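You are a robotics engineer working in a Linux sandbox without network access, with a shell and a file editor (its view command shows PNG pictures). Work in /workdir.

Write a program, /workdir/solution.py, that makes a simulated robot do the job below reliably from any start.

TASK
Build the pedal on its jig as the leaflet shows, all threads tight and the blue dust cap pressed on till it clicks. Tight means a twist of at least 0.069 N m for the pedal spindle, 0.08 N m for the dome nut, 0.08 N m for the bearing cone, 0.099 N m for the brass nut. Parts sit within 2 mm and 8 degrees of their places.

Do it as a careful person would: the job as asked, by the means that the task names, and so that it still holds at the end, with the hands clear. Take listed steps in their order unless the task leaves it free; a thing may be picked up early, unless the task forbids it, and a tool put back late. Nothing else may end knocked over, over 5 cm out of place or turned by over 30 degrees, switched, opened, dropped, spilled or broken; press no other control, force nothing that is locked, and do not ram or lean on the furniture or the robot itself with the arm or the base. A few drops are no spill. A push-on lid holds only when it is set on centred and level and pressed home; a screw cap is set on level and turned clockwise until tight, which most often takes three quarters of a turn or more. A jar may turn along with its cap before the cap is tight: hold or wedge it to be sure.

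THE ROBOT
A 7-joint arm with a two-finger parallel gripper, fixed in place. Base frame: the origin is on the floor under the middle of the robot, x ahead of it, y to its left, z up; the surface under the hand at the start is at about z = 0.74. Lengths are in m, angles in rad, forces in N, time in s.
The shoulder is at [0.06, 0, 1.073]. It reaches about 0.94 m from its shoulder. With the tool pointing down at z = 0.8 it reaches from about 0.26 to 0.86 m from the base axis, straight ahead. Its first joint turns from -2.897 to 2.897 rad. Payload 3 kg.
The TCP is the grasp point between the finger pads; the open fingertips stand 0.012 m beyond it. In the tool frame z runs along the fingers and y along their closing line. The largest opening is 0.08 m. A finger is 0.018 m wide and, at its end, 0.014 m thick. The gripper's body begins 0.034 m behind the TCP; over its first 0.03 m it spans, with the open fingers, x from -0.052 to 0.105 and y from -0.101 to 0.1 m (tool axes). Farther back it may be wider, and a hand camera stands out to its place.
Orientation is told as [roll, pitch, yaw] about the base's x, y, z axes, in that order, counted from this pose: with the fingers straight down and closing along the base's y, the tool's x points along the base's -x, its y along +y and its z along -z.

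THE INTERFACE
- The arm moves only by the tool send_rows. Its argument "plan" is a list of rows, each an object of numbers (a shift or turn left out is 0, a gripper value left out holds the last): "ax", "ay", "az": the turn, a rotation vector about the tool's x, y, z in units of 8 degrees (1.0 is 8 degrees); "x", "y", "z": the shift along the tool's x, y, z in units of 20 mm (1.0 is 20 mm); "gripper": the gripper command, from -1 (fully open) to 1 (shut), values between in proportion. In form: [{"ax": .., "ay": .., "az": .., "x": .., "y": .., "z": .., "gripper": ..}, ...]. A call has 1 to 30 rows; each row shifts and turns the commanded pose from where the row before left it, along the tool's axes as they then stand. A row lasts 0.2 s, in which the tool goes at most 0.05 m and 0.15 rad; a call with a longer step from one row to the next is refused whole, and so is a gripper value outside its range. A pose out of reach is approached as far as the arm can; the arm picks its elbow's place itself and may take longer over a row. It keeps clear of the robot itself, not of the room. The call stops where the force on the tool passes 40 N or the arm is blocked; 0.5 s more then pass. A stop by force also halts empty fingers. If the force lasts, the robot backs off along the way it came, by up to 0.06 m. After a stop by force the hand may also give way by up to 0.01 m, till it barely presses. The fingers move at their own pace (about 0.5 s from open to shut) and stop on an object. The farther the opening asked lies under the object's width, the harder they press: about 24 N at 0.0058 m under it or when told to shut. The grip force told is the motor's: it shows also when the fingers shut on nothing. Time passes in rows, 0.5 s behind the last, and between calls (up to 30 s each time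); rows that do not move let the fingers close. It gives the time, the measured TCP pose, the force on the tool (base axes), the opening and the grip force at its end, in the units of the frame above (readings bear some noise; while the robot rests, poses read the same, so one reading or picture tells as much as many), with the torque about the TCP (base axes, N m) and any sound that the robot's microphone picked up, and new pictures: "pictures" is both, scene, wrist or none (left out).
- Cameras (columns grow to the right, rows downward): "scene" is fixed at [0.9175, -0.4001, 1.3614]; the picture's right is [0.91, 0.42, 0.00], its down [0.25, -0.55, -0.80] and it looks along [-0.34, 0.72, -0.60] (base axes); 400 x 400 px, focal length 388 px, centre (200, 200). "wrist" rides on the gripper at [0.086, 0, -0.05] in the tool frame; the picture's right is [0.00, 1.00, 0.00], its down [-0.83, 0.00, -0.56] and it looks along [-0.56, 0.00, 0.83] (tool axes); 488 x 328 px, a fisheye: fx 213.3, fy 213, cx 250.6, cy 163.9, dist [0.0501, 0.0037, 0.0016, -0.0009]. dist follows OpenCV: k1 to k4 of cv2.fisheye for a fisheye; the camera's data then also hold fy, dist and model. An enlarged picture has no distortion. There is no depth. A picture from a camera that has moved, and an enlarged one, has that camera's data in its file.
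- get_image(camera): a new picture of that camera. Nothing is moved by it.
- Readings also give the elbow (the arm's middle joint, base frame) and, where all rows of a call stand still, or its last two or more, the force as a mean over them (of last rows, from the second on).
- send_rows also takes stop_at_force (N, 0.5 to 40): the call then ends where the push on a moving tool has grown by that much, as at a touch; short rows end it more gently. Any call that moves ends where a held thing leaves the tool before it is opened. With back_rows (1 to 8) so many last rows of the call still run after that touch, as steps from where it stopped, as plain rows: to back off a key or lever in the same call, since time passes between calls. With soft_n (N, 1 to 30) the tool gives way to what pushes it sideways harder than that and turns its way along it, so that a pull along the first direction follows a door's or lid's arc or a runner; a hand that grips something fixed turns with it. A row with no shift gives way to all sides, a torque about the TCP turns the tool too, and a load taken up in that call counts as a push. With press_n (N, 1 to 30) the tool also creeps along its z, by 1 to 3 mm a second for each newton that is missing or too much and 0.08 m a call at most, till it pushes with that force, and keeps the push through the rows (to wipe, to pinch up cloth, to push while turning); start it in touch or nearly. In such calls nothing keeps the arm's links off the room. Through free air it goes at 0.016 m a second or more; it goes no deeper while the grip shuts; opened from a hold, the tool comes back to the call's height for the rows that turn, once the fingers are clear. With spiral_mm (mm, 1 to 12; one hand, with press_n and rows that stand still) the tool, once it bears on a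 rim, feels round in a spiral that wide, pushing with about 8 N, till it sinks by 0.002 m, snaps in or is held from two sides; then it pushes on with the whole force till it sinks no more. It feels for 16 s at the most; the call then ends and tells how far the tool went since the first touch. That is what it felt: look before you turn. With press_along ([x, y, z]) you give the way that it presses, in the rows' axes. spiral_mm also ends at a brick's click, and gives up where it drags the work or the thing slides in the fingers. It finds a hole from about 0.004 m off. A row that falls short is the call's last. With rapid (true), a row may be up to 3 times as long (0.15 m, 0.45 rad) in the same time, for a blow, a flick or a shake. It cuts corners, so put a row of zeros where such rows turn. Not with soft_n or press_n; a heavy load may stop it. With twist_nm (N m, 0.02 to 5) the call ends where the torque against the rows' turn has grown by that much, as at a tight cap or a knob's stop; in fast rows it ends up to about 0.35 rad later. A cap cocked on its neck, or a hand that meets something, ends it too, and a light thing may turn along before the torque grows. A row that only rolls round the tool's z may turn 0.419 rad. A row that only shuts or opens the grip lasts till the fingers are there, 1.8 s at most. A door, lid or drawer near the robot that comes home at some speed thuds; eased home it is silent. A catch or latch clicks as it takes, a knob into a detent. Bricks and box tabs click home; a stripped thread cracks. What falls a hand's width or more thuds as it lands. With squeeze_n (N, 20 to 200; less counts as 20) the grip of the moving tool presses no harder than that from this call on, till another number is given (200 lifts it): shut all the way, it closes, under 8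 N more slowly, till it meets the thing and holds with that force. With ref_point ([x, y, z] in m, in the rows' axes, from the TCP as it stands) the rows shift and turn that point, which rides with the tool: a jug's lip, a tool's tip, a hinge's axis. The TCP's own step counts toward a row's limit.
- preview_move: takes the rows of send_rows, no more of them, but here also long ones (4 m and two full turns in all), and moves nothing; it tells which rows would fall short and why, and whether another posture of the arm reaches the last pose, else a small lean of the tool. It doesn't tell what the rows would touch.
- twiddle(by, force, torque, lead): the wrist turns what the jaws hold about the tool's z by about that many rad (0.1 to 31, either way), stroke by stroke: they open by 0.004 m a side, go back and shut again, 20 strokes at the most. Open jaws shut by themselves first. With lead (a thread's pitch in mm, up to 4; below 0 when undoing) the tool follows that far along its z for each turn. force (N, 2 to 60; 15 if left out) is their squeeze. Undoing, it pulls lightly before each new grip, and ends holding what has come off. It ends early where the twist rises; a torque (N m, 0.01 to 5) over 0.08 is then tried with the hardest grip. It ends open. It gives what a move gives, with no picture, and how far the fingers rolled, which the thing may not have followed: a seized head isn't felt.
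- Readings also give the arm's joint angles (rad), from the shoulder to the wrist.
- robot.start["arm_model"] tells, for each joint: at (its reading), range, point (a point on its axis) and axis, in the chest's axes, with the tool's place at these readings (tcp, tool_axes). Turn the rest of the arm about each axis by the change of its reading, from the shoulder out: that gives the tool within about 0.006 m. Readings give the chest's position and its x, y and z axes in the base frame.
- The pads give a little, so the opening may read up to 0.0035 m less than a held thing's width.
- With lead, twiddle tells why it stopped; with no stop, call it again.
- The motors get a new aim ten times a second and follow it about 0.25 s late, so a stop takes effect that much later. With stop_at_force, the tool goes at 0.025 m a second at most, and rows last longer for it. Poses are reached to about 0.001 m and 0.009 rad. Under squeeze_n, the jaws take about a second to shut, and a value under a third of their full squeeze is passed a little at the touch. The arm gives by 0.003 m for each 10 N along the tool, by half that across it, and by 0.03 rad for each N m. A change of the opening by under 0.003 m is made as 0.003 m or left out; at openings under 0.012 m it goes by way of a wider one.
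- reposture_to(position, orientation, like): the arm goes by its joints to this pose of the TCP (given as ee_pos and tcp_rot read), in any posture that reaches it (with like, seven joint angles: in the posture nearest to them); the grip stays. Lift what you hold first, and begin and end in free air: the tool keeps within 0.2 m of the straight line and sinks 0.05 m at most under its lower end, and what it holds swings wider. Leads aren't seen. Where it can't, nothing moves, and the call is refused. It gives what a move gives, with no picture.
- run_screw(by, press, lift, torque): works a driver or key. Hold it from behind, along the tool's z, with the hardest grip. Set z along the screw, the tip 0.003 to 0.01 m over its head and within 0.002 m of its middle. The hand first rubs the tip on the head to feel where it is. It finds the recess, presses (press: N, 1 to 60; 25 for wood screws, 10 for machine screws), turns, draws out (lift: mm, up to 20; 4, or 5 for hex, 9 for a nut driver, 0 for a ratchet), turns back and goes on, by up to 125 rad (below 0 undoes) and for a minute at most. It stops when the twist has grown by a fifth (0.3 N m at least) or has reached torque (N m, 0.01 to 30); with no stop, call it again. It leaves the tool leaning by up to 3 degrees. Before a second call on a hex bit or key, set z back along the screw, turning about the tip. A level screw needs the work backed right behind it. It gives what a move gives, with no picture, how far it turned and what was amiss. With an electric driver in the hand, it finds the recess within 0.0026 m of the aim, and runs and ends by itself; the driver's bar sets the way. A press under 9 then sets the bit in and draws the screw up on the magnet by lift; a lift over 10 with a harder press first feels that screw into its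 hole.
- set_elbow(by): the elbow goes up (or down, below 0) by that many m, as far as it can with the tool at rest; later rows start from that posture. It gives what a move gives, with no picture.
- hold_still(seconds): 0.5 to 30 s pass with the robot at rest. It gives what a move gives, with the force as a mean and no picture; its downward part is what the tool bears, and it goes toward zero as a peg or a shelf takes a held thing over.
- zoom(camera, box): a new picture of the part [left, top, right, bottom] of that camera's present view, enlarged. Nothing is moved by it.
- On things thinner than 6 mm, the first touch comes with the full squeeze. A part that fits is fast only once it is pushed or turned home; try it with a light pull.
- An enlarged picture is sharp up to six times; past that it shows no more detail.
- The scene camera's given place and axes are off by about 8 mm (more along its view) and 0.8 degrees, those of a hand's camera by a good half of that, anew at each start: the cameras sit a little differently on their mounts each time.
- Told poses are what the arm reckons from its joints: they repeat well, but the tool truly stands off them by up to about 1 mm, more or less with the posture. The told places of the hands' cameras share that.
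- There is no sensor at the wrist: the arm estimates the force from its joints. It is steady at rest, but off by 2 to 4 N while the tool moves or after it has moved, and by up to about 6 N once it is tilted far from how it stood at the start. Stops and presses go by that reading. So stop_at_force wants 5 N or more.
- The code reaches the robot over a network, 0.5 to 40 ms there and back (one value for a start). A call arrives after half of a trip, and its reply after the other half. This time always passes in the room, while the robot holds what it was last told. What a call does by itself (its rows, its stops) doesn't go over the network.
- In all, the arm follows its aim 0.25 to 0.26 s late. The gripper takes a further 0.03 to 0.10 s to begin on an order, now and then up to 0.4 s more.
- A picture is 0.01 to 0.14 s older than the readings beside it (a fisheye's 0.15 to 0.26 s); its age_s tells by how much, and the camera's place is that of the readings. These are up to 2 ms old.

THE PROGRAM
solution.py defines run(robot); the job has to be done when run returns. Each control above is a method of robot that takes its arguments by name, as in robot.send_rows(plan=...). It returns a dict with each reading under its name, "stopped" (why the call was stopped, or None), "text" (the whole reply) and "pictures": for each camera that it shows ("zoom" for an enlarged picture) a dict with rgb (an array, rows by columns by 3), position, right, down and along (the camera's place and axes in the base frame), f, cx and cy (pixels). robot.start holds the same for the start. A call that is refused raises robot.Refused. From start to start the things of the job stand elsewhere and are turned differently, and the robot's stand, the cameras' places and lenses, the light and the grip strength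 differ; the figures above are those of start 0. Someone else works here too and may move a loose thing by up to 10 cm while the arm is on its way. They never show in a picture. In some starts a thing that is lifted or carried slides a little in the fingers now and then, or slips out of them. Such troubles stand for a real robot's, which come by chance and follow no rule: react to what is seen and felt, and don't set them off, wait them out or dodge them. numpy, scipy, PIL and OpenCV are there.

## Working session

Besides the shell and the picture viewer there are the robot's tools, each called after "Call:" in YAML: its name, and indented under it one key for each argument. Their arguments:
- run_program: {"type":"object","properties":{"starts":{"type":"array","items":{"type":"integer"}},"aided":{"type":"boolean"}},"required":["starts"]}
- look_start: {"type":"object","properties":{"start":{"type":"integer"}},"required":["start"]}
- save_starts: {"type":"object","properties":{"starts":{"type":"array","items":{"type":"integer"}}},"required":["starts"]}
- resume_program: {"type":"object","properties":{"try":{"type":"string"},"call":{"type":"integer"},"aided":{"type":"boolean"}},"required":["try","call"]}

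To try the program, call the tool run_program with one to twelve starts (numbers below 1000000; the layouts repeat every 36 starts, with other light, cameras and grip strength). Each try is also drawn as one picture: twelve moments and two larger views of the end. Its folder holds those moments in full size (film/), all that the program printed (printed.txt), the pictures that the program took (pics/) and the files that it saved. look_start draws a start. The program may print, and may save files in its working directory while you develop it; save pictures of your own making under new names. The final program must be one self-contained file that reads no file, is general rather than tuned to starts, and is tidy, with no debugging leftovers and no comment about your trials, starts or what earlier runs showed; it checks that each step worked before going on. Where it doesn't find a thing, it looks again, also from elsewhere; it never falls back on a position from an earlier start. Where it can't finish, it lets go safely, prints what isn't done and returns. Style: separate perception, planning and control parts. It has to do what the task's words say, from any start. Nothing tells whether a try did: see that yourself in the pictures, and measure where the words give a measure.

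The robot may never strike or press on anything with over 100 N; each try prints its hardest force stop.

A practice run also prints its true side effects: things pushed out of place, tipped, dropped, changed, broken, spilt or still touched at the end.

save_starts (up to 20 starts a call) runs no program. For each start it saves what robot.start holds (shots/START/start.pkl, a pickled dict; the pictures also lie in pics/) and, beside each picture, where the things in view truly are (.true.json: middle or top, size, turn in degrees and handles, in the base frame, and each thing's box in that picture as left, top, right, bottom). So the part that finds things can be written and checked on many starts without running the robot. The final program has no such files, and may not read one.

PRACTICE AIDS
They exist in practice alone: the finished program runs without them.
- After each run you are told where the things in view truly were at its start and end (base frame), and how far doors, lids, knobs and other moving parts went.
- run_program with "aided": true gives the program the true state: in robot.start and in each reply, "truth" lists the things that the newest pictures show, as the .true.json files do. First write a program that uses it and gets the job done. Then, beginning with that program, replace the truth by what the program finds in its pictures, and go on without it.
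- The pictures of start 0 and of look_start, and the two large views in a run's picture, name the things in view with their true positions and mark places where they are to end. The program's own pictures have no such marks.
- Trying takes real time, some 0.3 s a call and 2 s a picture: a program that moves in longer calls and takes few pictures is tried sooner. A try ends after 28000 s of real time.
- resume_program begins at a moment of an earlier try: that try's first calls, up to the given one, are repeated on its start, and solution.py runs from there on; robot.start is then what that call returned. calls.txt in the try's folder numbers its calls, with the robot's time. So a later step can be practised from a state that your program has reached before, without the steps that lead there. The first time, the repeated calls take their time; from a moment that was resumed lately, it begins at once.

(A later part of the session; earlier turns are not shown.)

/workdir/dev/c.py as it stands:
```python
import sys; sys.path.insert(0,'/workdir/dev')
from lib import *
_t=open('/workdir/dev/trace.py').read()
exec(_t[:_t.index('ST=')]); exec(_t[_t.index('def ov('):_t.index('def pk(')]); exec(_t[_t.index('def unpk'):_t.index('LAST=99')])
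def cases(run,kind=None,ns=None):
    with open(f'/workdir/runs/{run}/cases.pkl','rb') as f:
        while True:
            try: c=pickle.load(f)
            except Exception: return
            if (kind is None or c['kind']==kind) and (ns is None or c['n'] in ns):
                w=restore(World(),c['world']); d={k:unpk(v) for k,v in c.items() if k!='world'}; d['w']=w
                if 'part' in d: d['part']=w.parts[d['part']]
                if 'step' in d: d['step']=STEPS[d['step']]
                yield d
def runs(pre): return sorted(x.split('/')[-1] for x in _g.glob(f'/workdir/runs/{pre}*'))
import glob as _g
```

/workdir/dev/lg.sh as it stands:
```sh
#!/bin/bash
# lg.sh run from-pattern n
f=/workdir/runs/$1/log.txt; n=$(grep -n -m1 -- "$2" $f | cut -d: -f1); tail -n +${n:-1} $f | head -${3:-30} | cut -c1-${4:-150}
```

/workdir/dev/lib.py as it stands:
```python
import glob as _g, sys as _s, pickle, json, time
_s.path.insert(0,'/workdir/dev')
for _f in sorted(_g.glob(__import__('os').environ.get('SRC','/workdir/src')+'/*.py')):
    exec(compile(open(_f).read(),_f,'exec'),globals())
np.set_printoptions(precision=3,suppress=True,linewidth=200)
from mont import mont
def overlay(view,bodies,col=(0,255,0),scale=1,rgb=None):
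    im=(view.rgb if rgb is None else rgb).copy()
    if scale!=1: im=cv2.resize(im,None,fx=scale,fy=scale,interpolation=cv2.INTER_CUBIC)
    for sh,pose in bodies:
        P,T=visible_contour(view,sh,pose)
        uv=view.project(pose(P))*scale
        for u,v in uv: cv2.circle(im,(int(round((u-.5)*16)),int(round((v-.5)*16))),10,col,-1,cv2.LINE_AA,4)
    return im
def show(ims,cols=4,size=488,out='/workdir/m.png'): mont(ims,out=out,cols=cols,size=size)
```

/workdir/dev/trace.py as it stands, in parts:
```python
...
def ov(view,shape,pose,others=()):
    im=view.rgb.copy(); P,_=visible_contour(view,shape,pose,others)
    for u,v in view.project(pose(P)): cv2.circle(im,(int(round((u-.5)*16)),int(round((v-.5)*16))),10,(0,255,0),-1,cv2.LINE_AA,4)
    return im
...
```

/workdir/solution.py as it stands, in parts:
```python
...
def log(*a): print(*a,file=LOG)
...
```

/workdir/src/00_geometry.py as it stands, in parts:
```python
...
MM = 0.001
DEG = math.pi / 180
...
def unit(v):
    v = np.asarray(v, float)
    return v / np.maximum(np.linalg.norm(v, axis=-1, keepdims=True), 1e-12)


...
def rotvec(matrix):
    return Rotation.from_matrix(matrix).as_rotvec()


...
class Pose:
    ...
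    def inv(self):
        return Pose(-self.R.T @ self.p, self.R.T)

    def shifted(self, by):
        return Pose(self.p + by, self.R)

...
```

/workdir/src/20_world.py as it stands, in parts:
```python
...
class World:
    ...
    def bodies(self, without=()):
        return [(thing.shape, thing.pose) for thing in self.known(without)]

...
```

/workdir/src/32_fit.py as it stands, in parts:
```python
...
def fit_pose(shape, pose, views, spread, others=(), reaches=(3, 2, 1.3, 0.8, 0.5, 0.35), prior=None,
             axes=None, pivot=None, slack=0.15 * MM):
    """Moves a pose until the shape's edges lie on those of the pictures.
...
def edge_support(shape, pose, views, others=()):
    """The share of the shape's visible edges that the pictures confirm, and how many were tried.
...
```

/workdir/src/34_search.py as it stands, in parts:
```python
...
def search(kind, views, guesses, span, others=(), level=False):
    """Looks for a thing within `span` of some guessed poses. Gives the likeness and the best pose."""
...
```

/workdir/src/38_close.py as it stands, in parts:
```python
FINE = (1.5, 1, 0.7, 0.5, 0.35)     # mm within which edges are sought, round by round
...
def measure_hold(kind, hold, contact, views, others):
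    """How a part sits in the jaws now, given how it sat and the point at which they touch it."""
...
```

View /workdir/m.png

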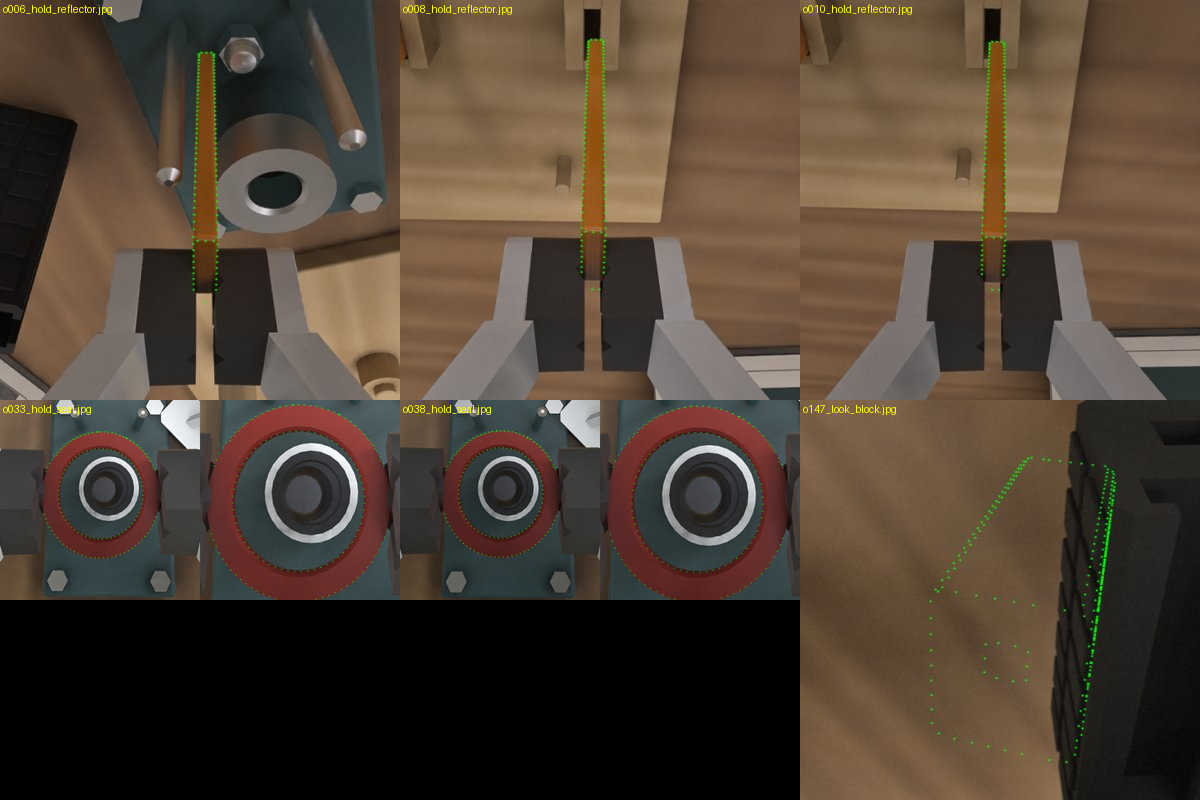

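```bash
cd /workdir/dev; cat > st.py <<'EOF'
import glob,re,sys,collections
# per step: attempts / insertion tries
for f in sorted(glob.glob('/workdir/runs/%s*/log.txt'%sys.argv[1])):
    k=-1; A=collections.Counter(); T=collections.Counter(); t0={}
    for l in open(f):
        m=re.search(r'== STEP (\d+)',l)
        if m: k=int(m[1]); A[k]+=1; t0.setdefault(k,l.split()[0])
        if re.search(r'seat #[1-9]',l): T[k]+=1
    print(f.split('/')[3][9:].rjust(4),'prep',t0.get(0,'-').rjust(4),' '.join(('%d'%T[k] if A[k]==1 else '%d/%d'%(T[k],A[k])).rjust(4) for k in sorted(A)))
EOF
python3 st.py 038; cat > h1.py <<'EOF'
from c import *
import c as C
np.set_printoptions(precision=2,suppress=True,linewidth=200)
L=[('038_start182',6,'F'),('033_start109',51,'F'),('032_start77',168,'?'),('033_start120',4,'F'),('033_start78',53,'F'),('033_start81',4,'F'),('038_start194',58,'T'),('038_start190',58,'T'),('038_start185',64,'T'),('033_start81',37,'T'),('038_start186',33,'F'),('038_start186',43,'F'),('032_start77',43,'F')]
import lib
old=lib.edge_support
for run,n,tag in L:
  for c in cases(run,'hold',{n}):
    T=c['views'][0].tool; hold,contact=c['hold'],c['contact']; out=[]
    def es(shape,pose,views,others=()):
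        r=old(shape,pose,views,others); h=T.inv()@pose; out.append('%.2f %s %.1f'%(r[0],np.round((h(contact)-hold(contact))[::2]*1e3,1),rotvec(h.R@hold.R.T)[1]/DEG)); return r
    lib.edge_support=es
    h=measure_hold(c['part'].kind,hold,contact,c['views'],c['w'].bodies())
    lib.edge_support=old
    print(run[9:],n,tag,c['part'].name,'g',np.round(-T.R[2][::2],1),' | '.join(out),'=>',np.round((h(contact)-hold(contact))[::2]*1e3,1))
EOF
OMP_NUM_THREADS=1 python3 h1.py; sed -n 1,75p ../src/34_search.py
```

```text
 180 prep  172    1    1    1    1    1    2    1    3    2    1    1    1    1    3    1    1    1
 182 prep  325    1    2    1    1    1    1    1  0/8
 184 prep  407    1    2    1    1    1    2    1    2    2    1    1    1  1/4    3    1    1    1
 185 prep  324    1    2    2    1    1    1    3    3    2    1    1    1    1    1    1    1    1
 186 prep  324    1  8/7    1    1    1    1    1    2    2    1    1    1    1    2    1    1    1
 187 prep  986    1    1    1    1    1    1    1    2    2    1    1  0/2
 189 prep    - 
 190 prep  199    1    1    1    1    1  2/2    4    3    2    1    1    1    1    3    1    1    1
 194 prep  279    1    2    1    1    1    1  5/8
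 195 prep  180    1    1    1    1    1    1    1    2    2    1  1/3    1    1    2    1    1    1
 196 prep  163    1    1    1    1    1    2  1/2    3    2    1    1    1    1    2    1    1    1
 199 prep  113    1    1    1    1    1    2    4    2    2    1    1    1    1    3    1    1    1
182 6 F reflector g [0. 1.] 0.85 [-0.1 -0.3] 0.3 | 0.84 [ 1.3 -4.6] 1.7 | 0.93 [ 2.7 -2.9] -1.2 | 0.84 [ 3.  -3.3] -1.4 => [-0.1 -0.3]
109 51 F reflector g [-0.  1.] 0.92 [ 2.1 -1.7] -1.9 | 0.87 [ 1.8 -3.6] 0.0 | 0.91 [ 3.4 -2.5] -2.6 | 0.86 [ 4.3 -1.7] -4.2 => [ 2.1 -1.7]
77 168 ? reflector g [0.1 1. ] 0.83 [0.1 0. ] 0.6 | 0.84 [-1.4 -9.3] 4.1 | 0.89 [ 2.6 -3.1] -6.9 | 0.86 [-0.8 -8.1] 2.1 => [0.1 0. ]
120 4 F block g [-0.  1.] 0.47 [0.2 0.3] -0.7 | 0.73 [-1.9  2.1] -0.0 | 0.58 [-1.8  5.8] -2.1 | 0.58 [-1.8  5.8] -2.1 => [-1.9  2.1]
78 53 F block g [-0.4  0.9] 0.70 [-1.4  0.6] -0.5 | 0.82 [-3.5  3.6] 0.5 | 0.82 [-3.5  3.6] 0.5 | 0.82 [-3.5  3.6] 0.5 => [-3.5  3.6]
81 4 F block g [-0.8  0.6] 0.62 [-0.2 -0.2] 0.1 | 0.53 [-2.4  1.5] 1.2 | 0.62 [-0.2 -0.3] 0.1 | 0.87 [-2.1  2.3] 0.9 => [-2.1  2.3]
194 58 T block g [-0.  1.] 0.62 [-0.8  0.2] -1.0 | 0.64 [-1.   7.2] -1.7 | 0.63 [-1.   9.9] -1.8 | 0.63 [-0.1 10.7] -3.2 => [-0.8  0.2]
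190 58 T block g [-0.  1.] 0.61 [-1.6  0.9] 2.0 | 0.79 [-2.   4.5] 0.2 | 0.79 [-2.   4.5] 0.2 | 0.76 [-1.8  5.8] -0.8 => [-2.   4.5]
185 64 T block g [0. 1.] 0.67 [2.6 0.5] 2.2 | 0.76 [4.7 1. ] -0.5 | 0.76 [4.7 1.1] -0.6 | 0.77 [4.8 1.2] -0.7 => [4.8 1.2]
81 37 T barrel g [-0.  1.] 0.79 [-0.6  0.8] 1.1 | 0.94 [0.2 2.2] -0.4 | 0.76 [1.  2.6] -1.5 | 0.75 [1.9 3.1] -2.7 => [0.2 2.2]
186 33 F seal g [-0.8  0.6] 0.88 [-0.  -0.2] 7.0 | 0.52 [-5.2  0.6] 25.8 | 0.89 [ 0.9 -1.1] 7.3 | 0.54 [-3.5  4.8] 27.0 => [-0.  -0.2]
186 43 F seal g [-0.8  0.6] 0.88 [-0.3 -0.1] 7.4 | 0.49 [-11.9   5.4] 5.8 | 0.88 [ 0.4 -0.8] 8.1 | 0.51 [-3.9  5. ] 27.2 => [-0.3 -0.1]
77 43 F seal g [-0.8  0.6] 0.69 [-0.2  0.9] 1.9 | 0.48 [-8.1  4.5] 19.2 | 0.81 [-2.3  2.9] 2.0 | 0.56 [-5.   6.8] 19.1 => [-2.3  2.9]

# Likenesses from which a place is worth a visit, a thing counts as found, as found beyond doubt, and as well seen.
FAINT, LIKELY, SURE, CLEAR = 0.18, 0.3, 0.42, 0.52


class Matcher:
    """Scores rough poses of one kind of thing against the edges and colours of several views."""

    WAYS = 8

    def __init__(self, kind, views, centre, span, step, others=()):
        self.kind, self.step, self.others = kind, step, others
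        self.maps = []
        around = centre + (kind.shape.radius + span) * np.array(list(itertools.product((-1, 1), (-1, 1), (0,))))
        around = np.vstack([around, centre + kind.shape.radius * Z])
        for view in views:
            if view.inside(view.project(centre), -0.5 * span * view.scale(centre)):
                part = view.crop(around, 0.01, step / 3)
                if part is not None:
                    self.maps.append((part, self._cues(part, step * part.scale(centre))))

    def _cues(self, view, cell):
        """Nearness to an edge of each direction, and to the right colour."""
        dx, dy = (cv2.Sobel(view.tone, cv2.CV_32F, *order) / 8 for order in ((1, 0), (0, 1)))
        xx, xy, yy = (dx * dx).sum(2), (dx * dy).sum(2), (dy * dy).sum(2)
        slopes = [np.sqrt(np.abs(c * c * xx + 2 * c * s * xy + s * s * yy))
                  for c, s, _ in map(along, np.arange(self.WAYS) * math.pi / self.WAYS)]
        reach = np.ones((2 * max(1, round(cell / 3)) + 1,) * 2, np.uint8)
        cues = []
        for k, slope in enumerate(slopes):
            edge = np.clip((slope - 1.5 * slopes[k - self.WAYS // 2] - 0.008) / 0.035, 0, 1).astype(np.float32)
            near = cv2.GaussianBlur(cv2.dilate(edge, reach), (0, 0), cell / 3)
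            cues.append(near - 0.6 * cv2.blur(near, (int(7 * cell) | 1,) * 2))
        cues.append(cv2.GaussianBlur(np.float32(view.colours == self.kind.colour), (0, 0), cell / 2))
        return np.array(cues)

    def scores(self, pose, shifts):
        """The score of the pose under each of the shifts."""
        shape, total, weight = self.kind.shape, np.zeros(len(shifts)), 0
        centre = pose(shape.centre)
        for view, cues in self.maps:
            points, tangents = visible_contour(view, shape, pose, self.others, most=70)
            if len(points) < 8:
                continue
            pixels, normals = image_normals(view, pose(points), tangents @ pose.R.T)
            ways = np.round(np.arctan2(normals[:, 1], normals[:, 0]) / math.pi * self.WAYS).astype(int) % self.WAYS
            core = view.project(pose(shape.core[:20]))
            core = core[view.inside(core)]
            layers = np.r_[ways, np.full(len(core), self.WAYS)]
            shares = np.r_[np.ones(len(ways)), np.full(len(core), 0.35 * len(ways) / max(len(core), 1))]
            moved = np.round(view.project(centre + shifts) - view.project(centre)).astype(np.int32)
            pixels = np.vstack([pixels, core]).astype(np.int32)
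            places = (layers * view.size[1] + pixels[:, 1]) * view.size[0] + pixels[:, 0]
            total += cues.take((moved[:, 1] * view.size[0] + moved[:, 0])[:, None] + places, mode='clip') @ shares
            weight += len(ways)
        return total / (weight + 10)

    def best(self, pose, shifts):
        scores = self.scores(pose, shifts)
        return scores.max(), pose.shifted(shifts[scores.argmax()])

    def climb(self, score, pose, turn, level=False):
        """Turns and shifts a pose step by step while its score rises."""
        shifts = self.step * lattice(2, 2, 0 if level else 2) * 0.7
        axes = [Z] if level else [*pose.R.T[:2 if not self.kind.period else 3]]
        for _ in range(6):
            centre = pose(self.kind.shape.centre)
            tried = [pose] + [pose.turned(sign * turn * axis, centre) for axis in axes for sign in (1, -1)]
            gain, better = max((self.best(p, shifts) for p in tried), key=rating)
            if gain < score + 0.004:
                break
            score, pose = gain, better
        return score, pose
```

```bash
cd /workdir/dev; grep -n "def block_shape" -A 26 ../src/12_models.py; cat > h2.py <<'EOF'
from c import *
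np.set_printoptions(precision=2,suppress=True,linewidth=200)
name=sys.argv[1]
for run in runs('038')+runs('033')[:6]:
  last=None; out=[]
  for c in cases(run,'hold'):
    if c['part'].name!=name: continue
    first=last is None or c['n']>last+2; last=c['n']
    if not first or len(out)>3: continue
    T=c['views'][0].tool; hold,contact=c['hold'],c['contact']; sh=c['part'].shape; oth=c['w'].bodies()
    e=T@hold; s=unit(e(sh.centre)-c['views'][0].pose.p); res=[]
    for k in (-2,0,2,4):
        p=fit_pose(sh,e.shifted(k*MM*s),c['views'],(5,.15,5,.5,10,.5),oth,FINE,e,T.R,contact); res.append((edge_support(sh,p,c['views'],oth)[0],p))
    sc,p=max(res,key=rating); h=T.inv()@p
    out.append('#%d %.2f %s %.1f'%(c['n'],sc,np.round((h(contact)-hold(contact))[::2]*1e3,1),rotvec(h.R@hold.R.T)[1]/DEG))
  print(run[9:],' | '.join(out))
EOF
OMP_NUM_THREADS=1 python3 h2.py block & OMP_NUM_THREADS=1 python3 h2.py reflector > /tmp/r.txt; wait; cat /tmp/r.txt
```

```text
34:def block_shape(marks_only=False):
35-    """The origin lies in the square hole, the slot is on the +x side and open at the top.
36-
37-    Its marks are the edges that tell its sides and ends apart.
38-    """
39-    half, top = [(-11, -10.5), (-9.4, -12.1), (16.2, -12.1), (17.8, -10.5)], 69.6
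40-    slot = [(17.8, -5.7), (15.7, -5.7), (15.7, -8.25), (11, -8.25)]
41-
42-    def mirrored(polygon):
43-        return [(x, -y) for x, y in polygon[::-1]]
44-
45-    shape, back = Shape(), [*half[:2], (11, -12.1)]
46-    pieces = [(back + mirrored(back), 0, top), (rect(10, 17.8, -9, 9), 0, 10.1)]
47-    for polygon, *span in (([(10, -12.1), *half[2:], (17.8, -8.25), (10, -8.25)], 0, top),
48-                           (rect(15.7, 17.8, -9, -5.7), 0, top), (rect(-8, 14.4, -12.7, -11), 2.6, 66.8)):
49-        pieces += [(polygon, *span), (mirrored(polygon), *span)]
50-    for polygon, z0, z1 in pieces:
51-        shape.solid(polygon, z0, polygon, z1)
52-    shape.outline(box(6.6, 6.6), 0).outline(box(6.6, 6.6), top).path([(*q, top) for q in slot + mirrored(slot)])
53-    shape.path([(17.8, -5.7, top), (17.8, -5.7, 10.1), (17.8, 5.7, 10.1), (17.8, 5.7, top)])
54-    for x, z in ((17.8, 0), (-11, 0), (-11, top)):
55-        shape.line((x, -5.7, z), (x, 5.7, z))
56-    if not marks_only:
57-        for side, z in itertools.product((1, -1), (0, top)):
58-            shape.path([(x, side * y, z) for x, y in [(-11, -5.7), *half, slot[0]]])
59-        for x, y in half + mirrored(half):
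60-            shape.line((x, y, 0), (x, y, top))
180 #4 0.77 [-1.   0.8] 0.2 | #41 0.77 [-2.   2.2] -0.3 | #48 0.78 [-1.4  1.9] -0.2
182 #57 0.75 [-2.4  2.5] 0.3 | #63 0.73 [-3.2  3.8] -0.2
184 #65 0.77 [-2.7  2.9] -0.4 | #72 0.74 [-2.6  3.3] 0.4
185 #11 0.63 [0.1 0.4] -3.4 | #59 0.77 [-2.1  2.2] 0.0 | #64 0.66 [ 4.8 -1. ] -0.7
186 #4 0.67 [-0.8  0.4] -0.2 | #86 0.75 [-2.7  2.9] 0.3 | #91 0.67 [-3.   2.1] 1.3
187 #6 0.48 [-0.2  0.2] -0.8 | #23 0.72 [-1.9  1.3] -0.4 | #28 0.74 [-1.8  0.8] -0.3 | #33 0.73 [-1.7  0.7] -0.3
189 
190 #9 0.59 [-3.7  3.4] 1.5 | #51 0.76 [-3.   2.8] 0.2 | #58 0.79 [-2.1  4.4] 0.2
194 #5 0.74 [-1.6  1.2] 0.6 | #53 0.78 [-2.1  3.2] 0.1 | #58 0.61 [-3.2  1.3] 2.5 | #70 0.60 [0.3 0.3] -0.3
195 #45 0.76 [-2.5  3.7] 0.2 | #50 0.67 [-3.4  2.8] 1.6
196 #43 0.74 [-2.5  2.6] -0.3 | #50 0.78 [-0.9  0.6] 0.0 | #53 0.76 [-2.   2.6] 0.1
199 #4 0.71 [-1.7  1.1] 0.5 | #40 0.75 [-2.6  3.1] 0.1 | #47 0.77 [-2.5  2.9] -0.1
109 #5 0.72 [-2.   0.5] -1.3 | #38 0.79 [-2.3  2.2] 0.2 | #45 0.76 [-2.3  2.5] 0.2
110 #60 0.80 [-2.1  3.1] 0.8 | #65 0.69 [-3.2  3.2] 1.3
111 #5 0.75 [-2.2  1. ] 1.2 | #48 0.75 [-2.7  3.2] 0.4 | #53 0.77 [-3.   3.1] 0.7
112 #65 0.77 [-2.5  2.6] -0.2 | #72 0.73 [-2.1  2.4] 0.1
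115 #4 0.61 [-0.1  0.1] -0.2 | #68 0.76 [-1.7  2.2] 0.1 | #73 0.81 [-1.6  0.7] -0.2
120 #4 0.74 [-2.1  2.4] 0.5 | #44 0.78 [-3.1  3.7] 0.8 | #49 0.78 [-4.1  4.5] 0.8
180 #53 0.89 [ 3.6 -2.3] -2.8 | #61 0.93 [ 2.2 -1.7] -2.0
182 #6 0.93 [ 3.3 -3.5] -1.6 | #16 0.95 [-1.9  0.8] -0.7
184 #10 0.97 [ 0.5 -0.4] 1.9 | #23 0.93 [-0.  -0.1] -0.5 | #77 0.88 [ 3.8 -2.4] -2.8 | #83 0.89 [ 2.  -0.6] -1.4
185 #73 0.93 [ 3.3 -1.4] -2.7 | #81 0.90 [ 2.8 -2.6] -1.9
186 #9 0.86 [ 2.5 -2.7] 0.3 | #96 0.93 [ 2.1 -1.2] -2.0 | #102 0.86 [ 3.8 -3.5] -2.1
187 #13 0.85 [ 7.  -6.3] -3.6 | #137 0.81 [ 4.1 -2.4] -3.3 | #143 0.81 [ 4.9 -4.1] -2.6
189 
190 #69 0.92 [ 2.7 -2.8] -2.4 | #77 0.91 [ 2.7 -3. ] -2.6
194 #15 0.93 [ 0.4 -0.2] -1.5
195 #55 0.90 [ 2.  -2.2] -1.5 | #62 0.90 [ 3. -2.] -2.4
196 #58 0.90 [ 3.7 -1.9] -2.7 | #66 0.90 [ 2.  -2.2] -1.4
199 #59 0.89 [ 1.8 -1.3] -1.7 | #65 0.88 [ 1.6 -0.8] -1.8
109 #51 0.91 [ 3.4 -2.5] -2.6 | #80 0.85 [ 2.9 -2.9] -2.1
110 #5 0.92 [ 3.7 -4.3] -1.8 | #70 0.89 [ 1.1 -1.1] -1.8 | #76 0.87 [-2.8 -7.5] 8.1
111 #63 0.91 [ 1.2 -0.9] -1.4 | #69 0.88 [ 1.8 -1.8] -2.4
112 #6 0.97 [ 1.3 -1.1] 0.9 | #15 0.97 [0.  0.1] -0.8 | #79 0.85 [ 1.7 -1.1] -1.8 | #86 0.84 [ 2.3 -1.5] -2.2
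115 #10 0.73 [ 4.2 -4. ] -2.4 | #80 0.88 [ 3.1 -1.3] -2.8 | #89 0.86 [ 3.5 -2.2] -2.5
120 #60 0.91 [ 1.7 -0.8] -1.9 | #67 0.89 [ 2.6 -2.8] -1.8
```

```bash
cd /workdir; for r in 199 185; do dev/lg.sh 038_start$r 'STEP 6' 40 130 | awk '/STEP 7/{exit} {print}' | grep -v "look\|plan\|\* send"; done
```

```text
 562 333 == STEP 6 block real 791 cpu 70
 581 342  conf #46 s0.68 alone 0.64/255 flat (60.0 -97.1 0.2 y-78.9 t0.2) d [0.1 0.2 0.1]
 583 344  align 2 [-0.   0.4  0.7] 0.4deg
 589 348  took o24.7/25.4 F37 off [0.4 0.  0.4]
 595 352  hold #47 s0.75 d [-1.33  0.06  0.86] [-0.9  0.1 -0.5] o24.7
 595 352  seat #48 s0.87 (-30.0 0.4 146.1 y180.0 t0.0) was (-29.9 0.8 146.1 y179.8 t0.0)
 598 356  hold #49 s0.75 d [-0.8  -0.02  0.91] [0.  0.2 0.2] o24.7
 598 356  seat #50 s0.89 (-30.0 0.0 146.1 y180.0 t0.0) was (-30.0 0.4 146.1 y180.0 t0.0)
 600 358  align 2 [-0.3  0.2  0.4] 0.2deg
 602 359  lower short 76.5 [-1.5, 0.1, 2.9] [ 1.17  0.41 -0.56  1.91  0.26  0.91  1.28]
 605 364  hold #51 s0.74 d [-0.17 -0.02  0.59] [ 0.  -0.2  0.2] o24.7
 605 364  seat #52 s0.88 (-30.0 0.4 146.1 y179.6 t0.0) was (-30.0 0.0 146.1 y180.0 t0.0)
 610 369  align 5 [-0.3 -0.2 -0.1] 0.4deg
 612 370  lower short 75.7 [-0.9, 0.3, 2.0] [ 1.17  0.41 -0.56  1.91  0.26  0.9   1.28]
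 614 375  hold #53 s0.76 d [-0.08 -0.01  0.25] [-0.  -0.1  0. ] o24.7
 614 375  seat #54 s0.89 (-30.0 0.5 146.1 y179.4 t0.0) was (-30.0 0.4 146.1 y179.6 t0.0)
 619 379  align 4 [ 0.1 -0.3 -0.7] 0.3deg
 626 381  release (-27.8 -1.0 66.9 y179.3 t0.3)
 636 389  seat #0 s0.79 (-30.0 -0.7 146.1 y-179.1 t0.0) was (-30.0 0.5 146.1 y179.4 t0.0)
 636 389  line #55 block s0.77 (-30.1 -0.7 67.2 y179.9 t0.2) exp 67.2 0.7s
 773 463 == STEP 6 block real 959 cpu 71
 784 469  conf #63 s0.82 alone 0.76/255 flat (-362.6 -122.4 -0.2 y21.8 t0.1) d [-0.1 -0.1 -0. ]
 788 473  align 4 [-0.6 -0.2  1.2] 0.6deg
 793 477  took o25.2/25.4 F29 off [ 0.6  0.  -0.2]
 802 482  hold #64 s0.76 d [ 4.79 -0.05  1.24] [-0.4 -0.8  0.4] o25.2
 802 482  seat #65 s0.00 (-30.1 0.0 146.1 y-180.0 t0.0) was (-29.9 -1.3 146.1 y-178.3 t0.0)
 804 486  hold #66 s0.75 d [ 0.03 -0.02 -0.02] [ 0.  0. -0.] o25.2
 804 486  seat #67 s0.94 (-30.1 -1.1 146.1 y-178.8 t0.0) was (-30.1 0.0 146.1 y-180.0 t0.0)
 809 491  align 5 [-0.1  0.4 -0.1] 0.5deg
 811 492  lower short 71.7 [0.0, 1.4, 2.6] [ 0.81  0.65 -0.19  1.45  0.15  1.05  1.34]
 814 497  hold #68 s0.77 d [-0.04 -0.03  0.05] [0.1 0.1 0.1] o25.2
 814 497  seat #69 s0.91 (-30.0 -1.1 146.1 y-178.7 t0.0) was (-30.1 -1.1 146.1 y-178.8 t0.0)
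 818 501  align 4 [ 0.5 -0.3  0.1] 0.4deg
 826 503  release (-29.7 -2.0 73.7 y-178.6 t0.3)
 835 511  seat #0 s0.70 (-30.2 -1.5 146.1 y-179.2 t0.0) was (-30.0 -1.1 146.1 y-178.7 t0.0)
 835 511  line #70 block s0.72 (-30.0 -1.7 67.2 y-176.4 t0.1) exp 67.2 0.6s
```

```bash
cd /workdir; sed -n 1,167p src/10_shape.py; grep -n "def visible_contour" -A 16 src/30_view.py; grep -n "def edge_support" -A 14 src/32_fit.py; sed -n 60,72p src/12_models.py
```

```text
# ----------------------------------------------------------------------------------------------
# Models
# ----------------------------------------------------------------------------------------------

class Shape:
    """A solid made of convex pieces, with the edges that a camera can see on it.

    It is built in millimetres and kept in metres.
    """

    SIDES = 12

    def __init__(self, spacing=1.5):
        self.spacing = spacing
        self.pieces = []    # corner points and bounding planes of each convex piece
        self.edges = []     # point and tangent of each sample on a sharp edge
        self.limbs = []     # centre, radius, slope of each sample on a round surface's outline

    def _count(self, length):
        return max(1, int(length / self.spacing + 0.63))

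    def line(self, a, b):
        a, b = np.array(a, float), np.array(b, float)
        n = self._count(np.linalg.norm(b - a))
        self.edges += [(*(a + (b - a) * (i + 0.5) / n), *unit(b - a)) for i in range(n)]
        return self

    def path(self, points):
            self.line(a, b)
        return self

    def outline(self, polygon, z):
        return self.path([(*q, z) for q in [*polygon, polygon[0]]])

    def circle(self, r, z, at=(0, 0), span=(0, 360)):
        n = max(8, self._count(r * (span[1] - span[0]) * DEG))
        for t in (span[0] + (span[1] - span[0]) * (np.arange(n) + 0.5) / n) * DEG:
            c, s = math.cos(t), math.sin(t)
            self.edges.append((at[0] + r * c, at[1] + r * s, z, -s, c, 0))
        return self

    def solid(self, lower, z0, upper, z1):
        """A convex piece between two anticlockwise polygons."""
        a = np.array([(*q, z0) for q in lower], float)
        b = np.array([(*q, z1) for q in upper], float)
        normals = unit(np.cross(np.roll(a, -1, 0) - a + np.roll(b, -1, 0) - b, b - a))
        planes = [(*n, n @ q) for n, q in zip(normals, a)] + [(0, 0, -1, -z0), (0, 0, 1, z1)]
        self.pieces.append((np.vstack([a, b]), np.array(planes)))
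        return self

    def prism(self, polygon, z0, z1, lower=True, upper=True, sides=True):
        self.solid(polygon, z0, polygon, z1)
        for wanted, z in ((lower, z0), (upper, z1)):
            if wanted:
                self.outline(polygon, z)
        if sides:
            for q in polygon:
                self.line((*q, z0), (*q, z1))
        return self

    def lathe(self, profile, at=(0, 0), rims=None):
        """A round solid from (radius, height) pairs; `rims` lists those that show as edges."""
        for (r0, z0), (r1, z1) in zip(profile, profile[1:]):
            if z1 > z0:
                self.solid(ngon(self.SIDES, r0, at), z0, ngon(self.SIDES, r1, at), z1)
                n = self._count(z1 - z0)
                self.limbs += [(*at, z0 + t * (z1 - z0), r0 + t * (r1 - r0), (r1 - r0) / (z1 - z0))
                               for t in (np.arange(n) + 0.5) / n]
        for i in range(len(profile)) if rims is None else rims:
            self.circle(*profile[i], at)
        return self

    def done(self, halo=-0.06):
        """Ends the building. The solid hides what lies within `halo` of it."""
        self.edges = np.array(self.edges, float).reshape(-1, 6) * [MM, MM, MM, 1, 1, 1]
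        self.limbs = np.array(self.limbs, float).reshape(-1, 5) * [MM, MM, MM, MM, 1]
        self.corners = [corners * MM for corners, _ in self.pieces]
        most = max(len(planes) for _, planes in self.pieces)
        self.planes = np.array([np.resize(planes, (most, 4)) for _, planes in self.pieces]) * [1, 1, 1, MM]
        points = np.vstack(self.corners + [self.edges[:, :3]])
        self.hull = points[ConvexHull(points).vertices]
        self.sample = self.hull[::1 + len(self.hull) // 24]
        self.low, self.high = points.min(0), points.max(0)
        self.centre = (self.low + self.high) / 2
        self.radius = np.linalg.norm(self.hull - self.centre, axis=1).max()
        self.halo = halo * MM
        return self

    def skin(self):
        """Points spread over the solid's surface."""
        gap = max(2.5 * MM, self.radius / 25)
        points = []
        for corners in self.corners:
            lower, upper = np.split(corners, 2)
            rings = [lower + t * (upper - lower) for t in steps(np.abs(upper - lower).max(), gap)]
            middle = upper.mean(0)
            rings += [middle + t * (upper - middle) for t in steps(np.abs(upper - middle).max(), 1.6 * gap)]
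            for ring in rings:
                points += [a + np.outer(steps(np.linalg.norm(b - a), gap)[1:], b - a)
                           for a, b in zip(ring, np.roll(ring, -1, 0))]
        points = np.vstack(points)
        return points[np.unique(np.round(points / (0.6 * gap)), axis=0, return_index=True)[1]]

    def core(self):
        """Points spread evenly through the solid."""
        points = np.random.default_rng(0).uniform(self.low, self.high, (1500, 3))
        return points[self.distance(points) < 0][:60]

    def contour(self, eye):
        """Points and tangents of all edges and outlines, for an eye in the shape's frame."""
        points, tangents = [self.edges[:, :3]], [self.edges[:, 3:]]
        centre, r, slope = self.limbs[:, :3], self.limbs[:, 3], self.limbs[:, 4]
        to_eye = eye - centre
        cosine = (r + slope * to_eye[:, 2]) / np.maximum(np.hypot(to_eye[:, 0], to_eye[:, 1]), 1e-9)
        ok = np.abs(cosine) < 0.97
        for side in (1, -1):
            t = np.arctan2(to_eye[ok, 1], to_eye[ok, 0]) + side * np.arccos(cosine[ok])
            out = np.stack([np.cos(t), np.sin(t), 0 * t], 1)
            points.append(centre[ok] + r[ok, None] * out)
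            tangents.append(unit(slope[ok, None] * out + Z))
        return np.vstack(points), np.vstack(tangents)

    def hides(self, points, eye):
        """Which of the points (shape's frame) the solid hides from the eye."""
        normals, offsets = self.planes[..., :3].reshape(-1, 3), self.planes[..., 3].ravel() + self.halo
        start = (points @ normals.T - offsets).reshape(len(points), *self.planes.shape[:2])
        end = (normals @ eye - offsets).reshape(self.planes.shape[:2])
        with np.errstate(divide='ignore', invalid='ignore'):
            t = start / (start - end)
        enters = np.where(start > 0, np.where(end > 0, np.inf, t), 0).max(2)
        leaves = np.where((start <= 0) & (end > 0), t, 1).min(2)
        return (enters < leaves).any(1)

    def distance(self, points):
        """A lower bound of each point's distance to the solid; below 0 inside it."""
        heights = points @ self.planes[..., :3].reshape(-1, 3).T - self.planes[..., 3].ravel()
        return heights.reshape(len(points), *self.planes.shape[:2]).max(2).min(1)


def steps(length, gap):
    """Even shares from 0 to 1 of a length, at most `gap` apart."""
    return np.linspace(0, 1, 1 + max(1, math.ceil(length / gap - 1e-9)))


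def ngon(n, r, at=(0, 0), start=0.0):
    angles = start * DEG + 2 * math.pi * np.arange(n) / n
    return [(at[0] + r * math.cos(t), at[1] + r * math.sin(t)) for t in angles]


def hexagon(flats, at=(0, 0), start=30.0):
    return ngon(6, flats / math.sqrt(3), at, start)


def rect(x0, x1, y0, y1, cut=0.0):
    if not cut:
        return [(x0, y0), (x1, y0), (x1, y1), (x0, y1)]
    return [(x0, y0 + cut), (x0 + cut, y0), (x1 - cut, y0), (x1, y0 + cut),
            (x1, y1 - cut), (x1 - cut, y1), (x0 + cut, y1), (x0, y1 - cut)]


def box(w, d, at=(0, 0), cut=0.0):
    return rect(at[0] - w / 2, at[0] + w / 2, at[1] - d / 2, at[1] + d / 2, cut)


137:def visible_contour(view, shape, pose, others=(), most=500):
138-    """Points and tangents (shape's frame) of the shape's edges that show in the view."""
139-    eye = pose.inv()(view.pose.p)
140-    points, tangents = shape.contour(eye)
141-    keep = np.flatnonzero(view.inside(view.project(pose(points))))
142-    keep = keep[::1 + len(keep) // (2 * most)]
143-    keep = keep[~shape.hides(points[keep], eye)]
144-    keep = keep[~view.hidden(pose(points[keep]), others)]
145-    return points[keep], tangents[keep]
146-
147-
148-def image_normals(view, points, tangents):
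149-    pixels = view.project(points)
150-    run = unit(view.project(points + 1e-4 * tangents) - pixels)
151-    return pixels, np.stack([-run[:, 1], run[:, 0]], 1)
152-
153-
71:def edge_support(shape, pose, views, others=()):
72-    """The share of the shape's visible edges that the pictures confirm, and how many were tried.
73-
74-    Edges of each direction have a say, so that one long straight edge proves little.
75-    """
76-    good, total = np.zeros((2, len(views), 4))
77-    for i, view in enumerate(views):
78-        hits, ways = edge_hits(view, shape, pose, others)
79-        across = ways @ view.pose.R[:, :2] @ [1, 1j]
80-        bins = np.round((np.angle(across) - np.angle(np.sum(across ** 2)) / 2) * 4 / math.pi).astype(int) % 4
81-        good[i], total[i] = np.bincount(bins, hits, 4), np.bincount(bins, minlength=4)
82-    return np.sum(good / np.sqrt(np.maximum(total, 1))) / max(np.sqrt(total).sum(), 1), total.sum()
83-
84-
85-class Calibration:
            shape.line((x, y, 0), (x, y, top))
        for x, y, z in itertools.product((-3, 9.4), (-12.7, 12.7), 6.35 + 9.45 * np.arange(7)):
            tread = [(u, y, v) for u, v in box(10, 7.5, (x, z))]
            shape.path(tread + tread[:1])
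    return shape.done()


def jig_shape():
    shape = Shape(2.0).solid(box(112, 74), 0, box(112, 74), 10)
    shape.lathe([(16, 10), (16, 32.3), (16, 46.3)], rims=[1, 2])
    for x, y in itertools.product((-48.8, 48.8), (-28.9, 28.9)):
        shape.prism(hexagon(10.3, (x, y)), 10, 14.4, lower=False, sides=False)
    for y in (-17.1, 17.1):
```

```bash
cd /workdir/dev; cat > h3.py <<'EOF'
from c import *
np.set_printoptions(precision=2,suppress=True,linewidth=200)
def scaled(sh,axis,f):
    s=copy.copy(sh); M=np.eye(3)+(f-1)*np.outer(axis,axis); c=sh.centre
    s.edges=sh.edges.copy(); s.edges[:,:3]=(sh.edges[:,:3]-c)@M+c
    n=sh.planes[...,:3]@np.linalg.inv(M); s.planes=np.concatenate([n,(sh.planes[...,3]-sh.planes[...,:3]@c+n@c)[...,None]],-1); return s
name=sys.argv[1]; FS=eval(sys.argv[2])
for run in runs('038'):
  last=None; out=[]
  for c in cases(run,'hold'):
    if c['part'].name!=name: continue
    first=last is None or c['n']>last+2; last=c['n']
    if not first or len(out)>2: continue
    T=c['views'][0].tool; hold,contact=c['hold'],c['contact']; oth=c['w'].bodies()
    e=T@hold; res=[]
    for f in FS:
        sh=scaled(c['part'].shape,np.round(hold.R[1]),f)
        p=fit_pose(sh,e,c['views'],(3,.15,3,.5,10,.5),oth,FINE,e,T.R,contact); res.append((edge_support(sh,p,c['views'],oth)[0],p,f))
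    sc,p,f=max(res,key=rating); h=T.inv()@p
    out.append('#%d o%.1f f%.2f %.2f %s %.1f'%(c['n'],c['views'][0].opening*1e3,f,sc,np.round((h(contact)-hold(contact))[::2]*1e3,1),rotvec(h.R@hold.R.T)[1]/DEG))
  print(run[9:],' | '.join(out))
EOF
OMP_NUM_THREADS=1 python3 h3.py block '(.93,.945,.96,.975,.99,1.005)' & OMP_NUM_THREADS=1 python3 h3.py reflector '(1,1.015,1.03,1.045,1.06,1.08)' > /tmp/r.txt; wait; cat /tmp/r.txt; python3 - <<'EOF'
from c import *
ims=[]
for run,n in (('038_start199',47),('038_start180',53)):
  for c in cases(run,'hold',{n}):
    v=c['views'][0]; v.rgb=np.uint8(255*(v.rgb/255)**.5); ims.append(cv2.resize(ov(v,c['part'].shape,v.tool@c['hold']),(900,900),interpolation=cv2.INTER_CUBIC)[:,200:700])
    ims.append(cv2.resize(v.rgb,(900,900),interpolation=cv2.INTER_CUBIC)[:,250:650])
cv2.imwrite('/workdir/m.png',np.hstack(ims)[...,::-1])
EOF
```

```text
180 #4 o25.1 f0.99 0.78 [-0.9  0.7] 0.1 | #41 o24.8 f0.97 0.83 [-0.1 -0.3] -0.7 | #48 o24.8 f0.99 0.86 [-0.7  0.6] -0.1
182 #57 o24.8 f0.97 0.83 [-0.3  0.1] -0.3 | #63 o24.8 f0.97 0.84 [-1.5  1.1] -0.1
184 #65 o24.6 f0.97 0.84 [-0.8  0.3] -0.7 | #72 o24.6 f0.97 0.83 [-0.6  0.7] 0.2
185 #11 o27.7 f0.97 0.76 [0.5 1. ] -0.1 | #59 o25.2 f0.97 0.83 [ 0.  -0.2] -0.7 | #64 o25.2 f0.99 0.83 [ 5.5 -0.2] -0.6
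186 #4 o24.8 f0.97 0.76 [-0.8  0.5] 0.1 | #86 o24.5 f0.97 0.82 [-0.5 -0.1] 0.0 | #91 o24.5 f0.96 0.78 [-0.5 -0. ] 0.0
187 #6 o27.9 f0.96 0.61 [-0.2  0.2] -0.8 | #23 o24.8 f0.97 0.81 [-0.7  0.7] -0.1 | #28 o25.1 f0.97 0.82 [-1.2  0.5] -0.3
189 
190 #9 o27.5 f0.94 0.75 [ 0.1 -0.6] -1.0 | #51 o24.8 f0.97 0.85 [-1.1 -0.1] -0.0 | #58 o24.2 f0.97 0.85 [-0.2  2. ] -0.2
194 #5 o25.1 f0.97 0.78 [-1.2  1. ] 0.3 | #53 o24.8 f0.97 0.83 [-0.2  0.5] -0.1 | #58 o24.3 f0.96 0.63 [ 1.  -0.8] 0.1
195 #45 o24.2 f0.97 0.84 [-0.5  0.8] 0.1 | #50 o24.8 f0.96 0.77 [ 0.1 -0.1] -0.3
196 #43 o25.0 f0.97 0.83 [-0.6 -0. ] -0.7 | #50 o25.2 f0.99 0.81 [-0.8  0.5] -0.0 | #53 o25.2 f0.99 0.83 [-1.2  1.3] 0.2
199 #4 o25.0 f0.97 0.74 [-0.6  0.7] -0.4 | #40 o24.4 f0.97 0.84 [-0.7  0.5] -0.1 | #47 o24.7 f0.97 0.86 [-0.6  0.3] -0.3
180 #53 o15.5 f1.06 0.96 [-4.6  2.6] 2.0 | #61 o3.4 f1.00 0.93 [ 2.1 -1.7] -2.0
182 #6 o3.1 f1.06 0.95 [-0.9  0.4] 0.7 | #16 o3.4 f1.03 0.96 [-3.4  1.7] -1.2
184 #10 o3.5 f1.01 0.97 [ 0.4 -0.2] -0.6 | #23 o3.2 f1.01 0.95 [-0.2 -0. ] -0.4 | #77 o15.4 f1.06 0.96 [-5.4  2.8] 2.8
185 #73 o15.5 f1.04 0.96 [-3.   2.3] 0.9 | #81 o3.2 f1.03 0.93 [ 0.  -0.6] -0.4
186 #9 o3.2 f1.06 0.92 [-1.1  0.3] 0.9 | #96 o15.4 f1.04 0.96 [-3.6  2.4] 1.1 | #102 o3.2 f1.04 0.90 [-1.   0.2] 0.4
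187 #13 o3.4 f1.06 0.83 [ 1.4 -1.8] -0.6 | #137 o15.5 f1.08 0.91 [-7.   3.8] 3.4 | #143 o3.4 f1.03 0.85 [-1.5  0.4] 1.2
189 
190 #69 o15.4 f1.06 0.97 [-4.8  1.9] 2.0 | #77 o3.4 f1.04 0.93 [-1.9  0.2] 0.3
194 #15 o3.5 f1.03 0.95 [-2.5  2.2] 2.2
195 #55 o3.4 f1.08 0.92 [-5.8  2.7] 3.6 | #62 o3.4 f1.08 0.94 [-6.1  3.2] 3.9
196 #58 o15.3 f1.04 0.92 [-2.8  2. ] 1.0 | #66 o3.2 f1.04 0.91 [-2.4  1.1] 1.1
199 #59 o15.3 f1.06 0.95 [-6.   2.9] 3.1 | #65 o3.4 f1.08 0.91 [-8.1  3.4] 6.4
```

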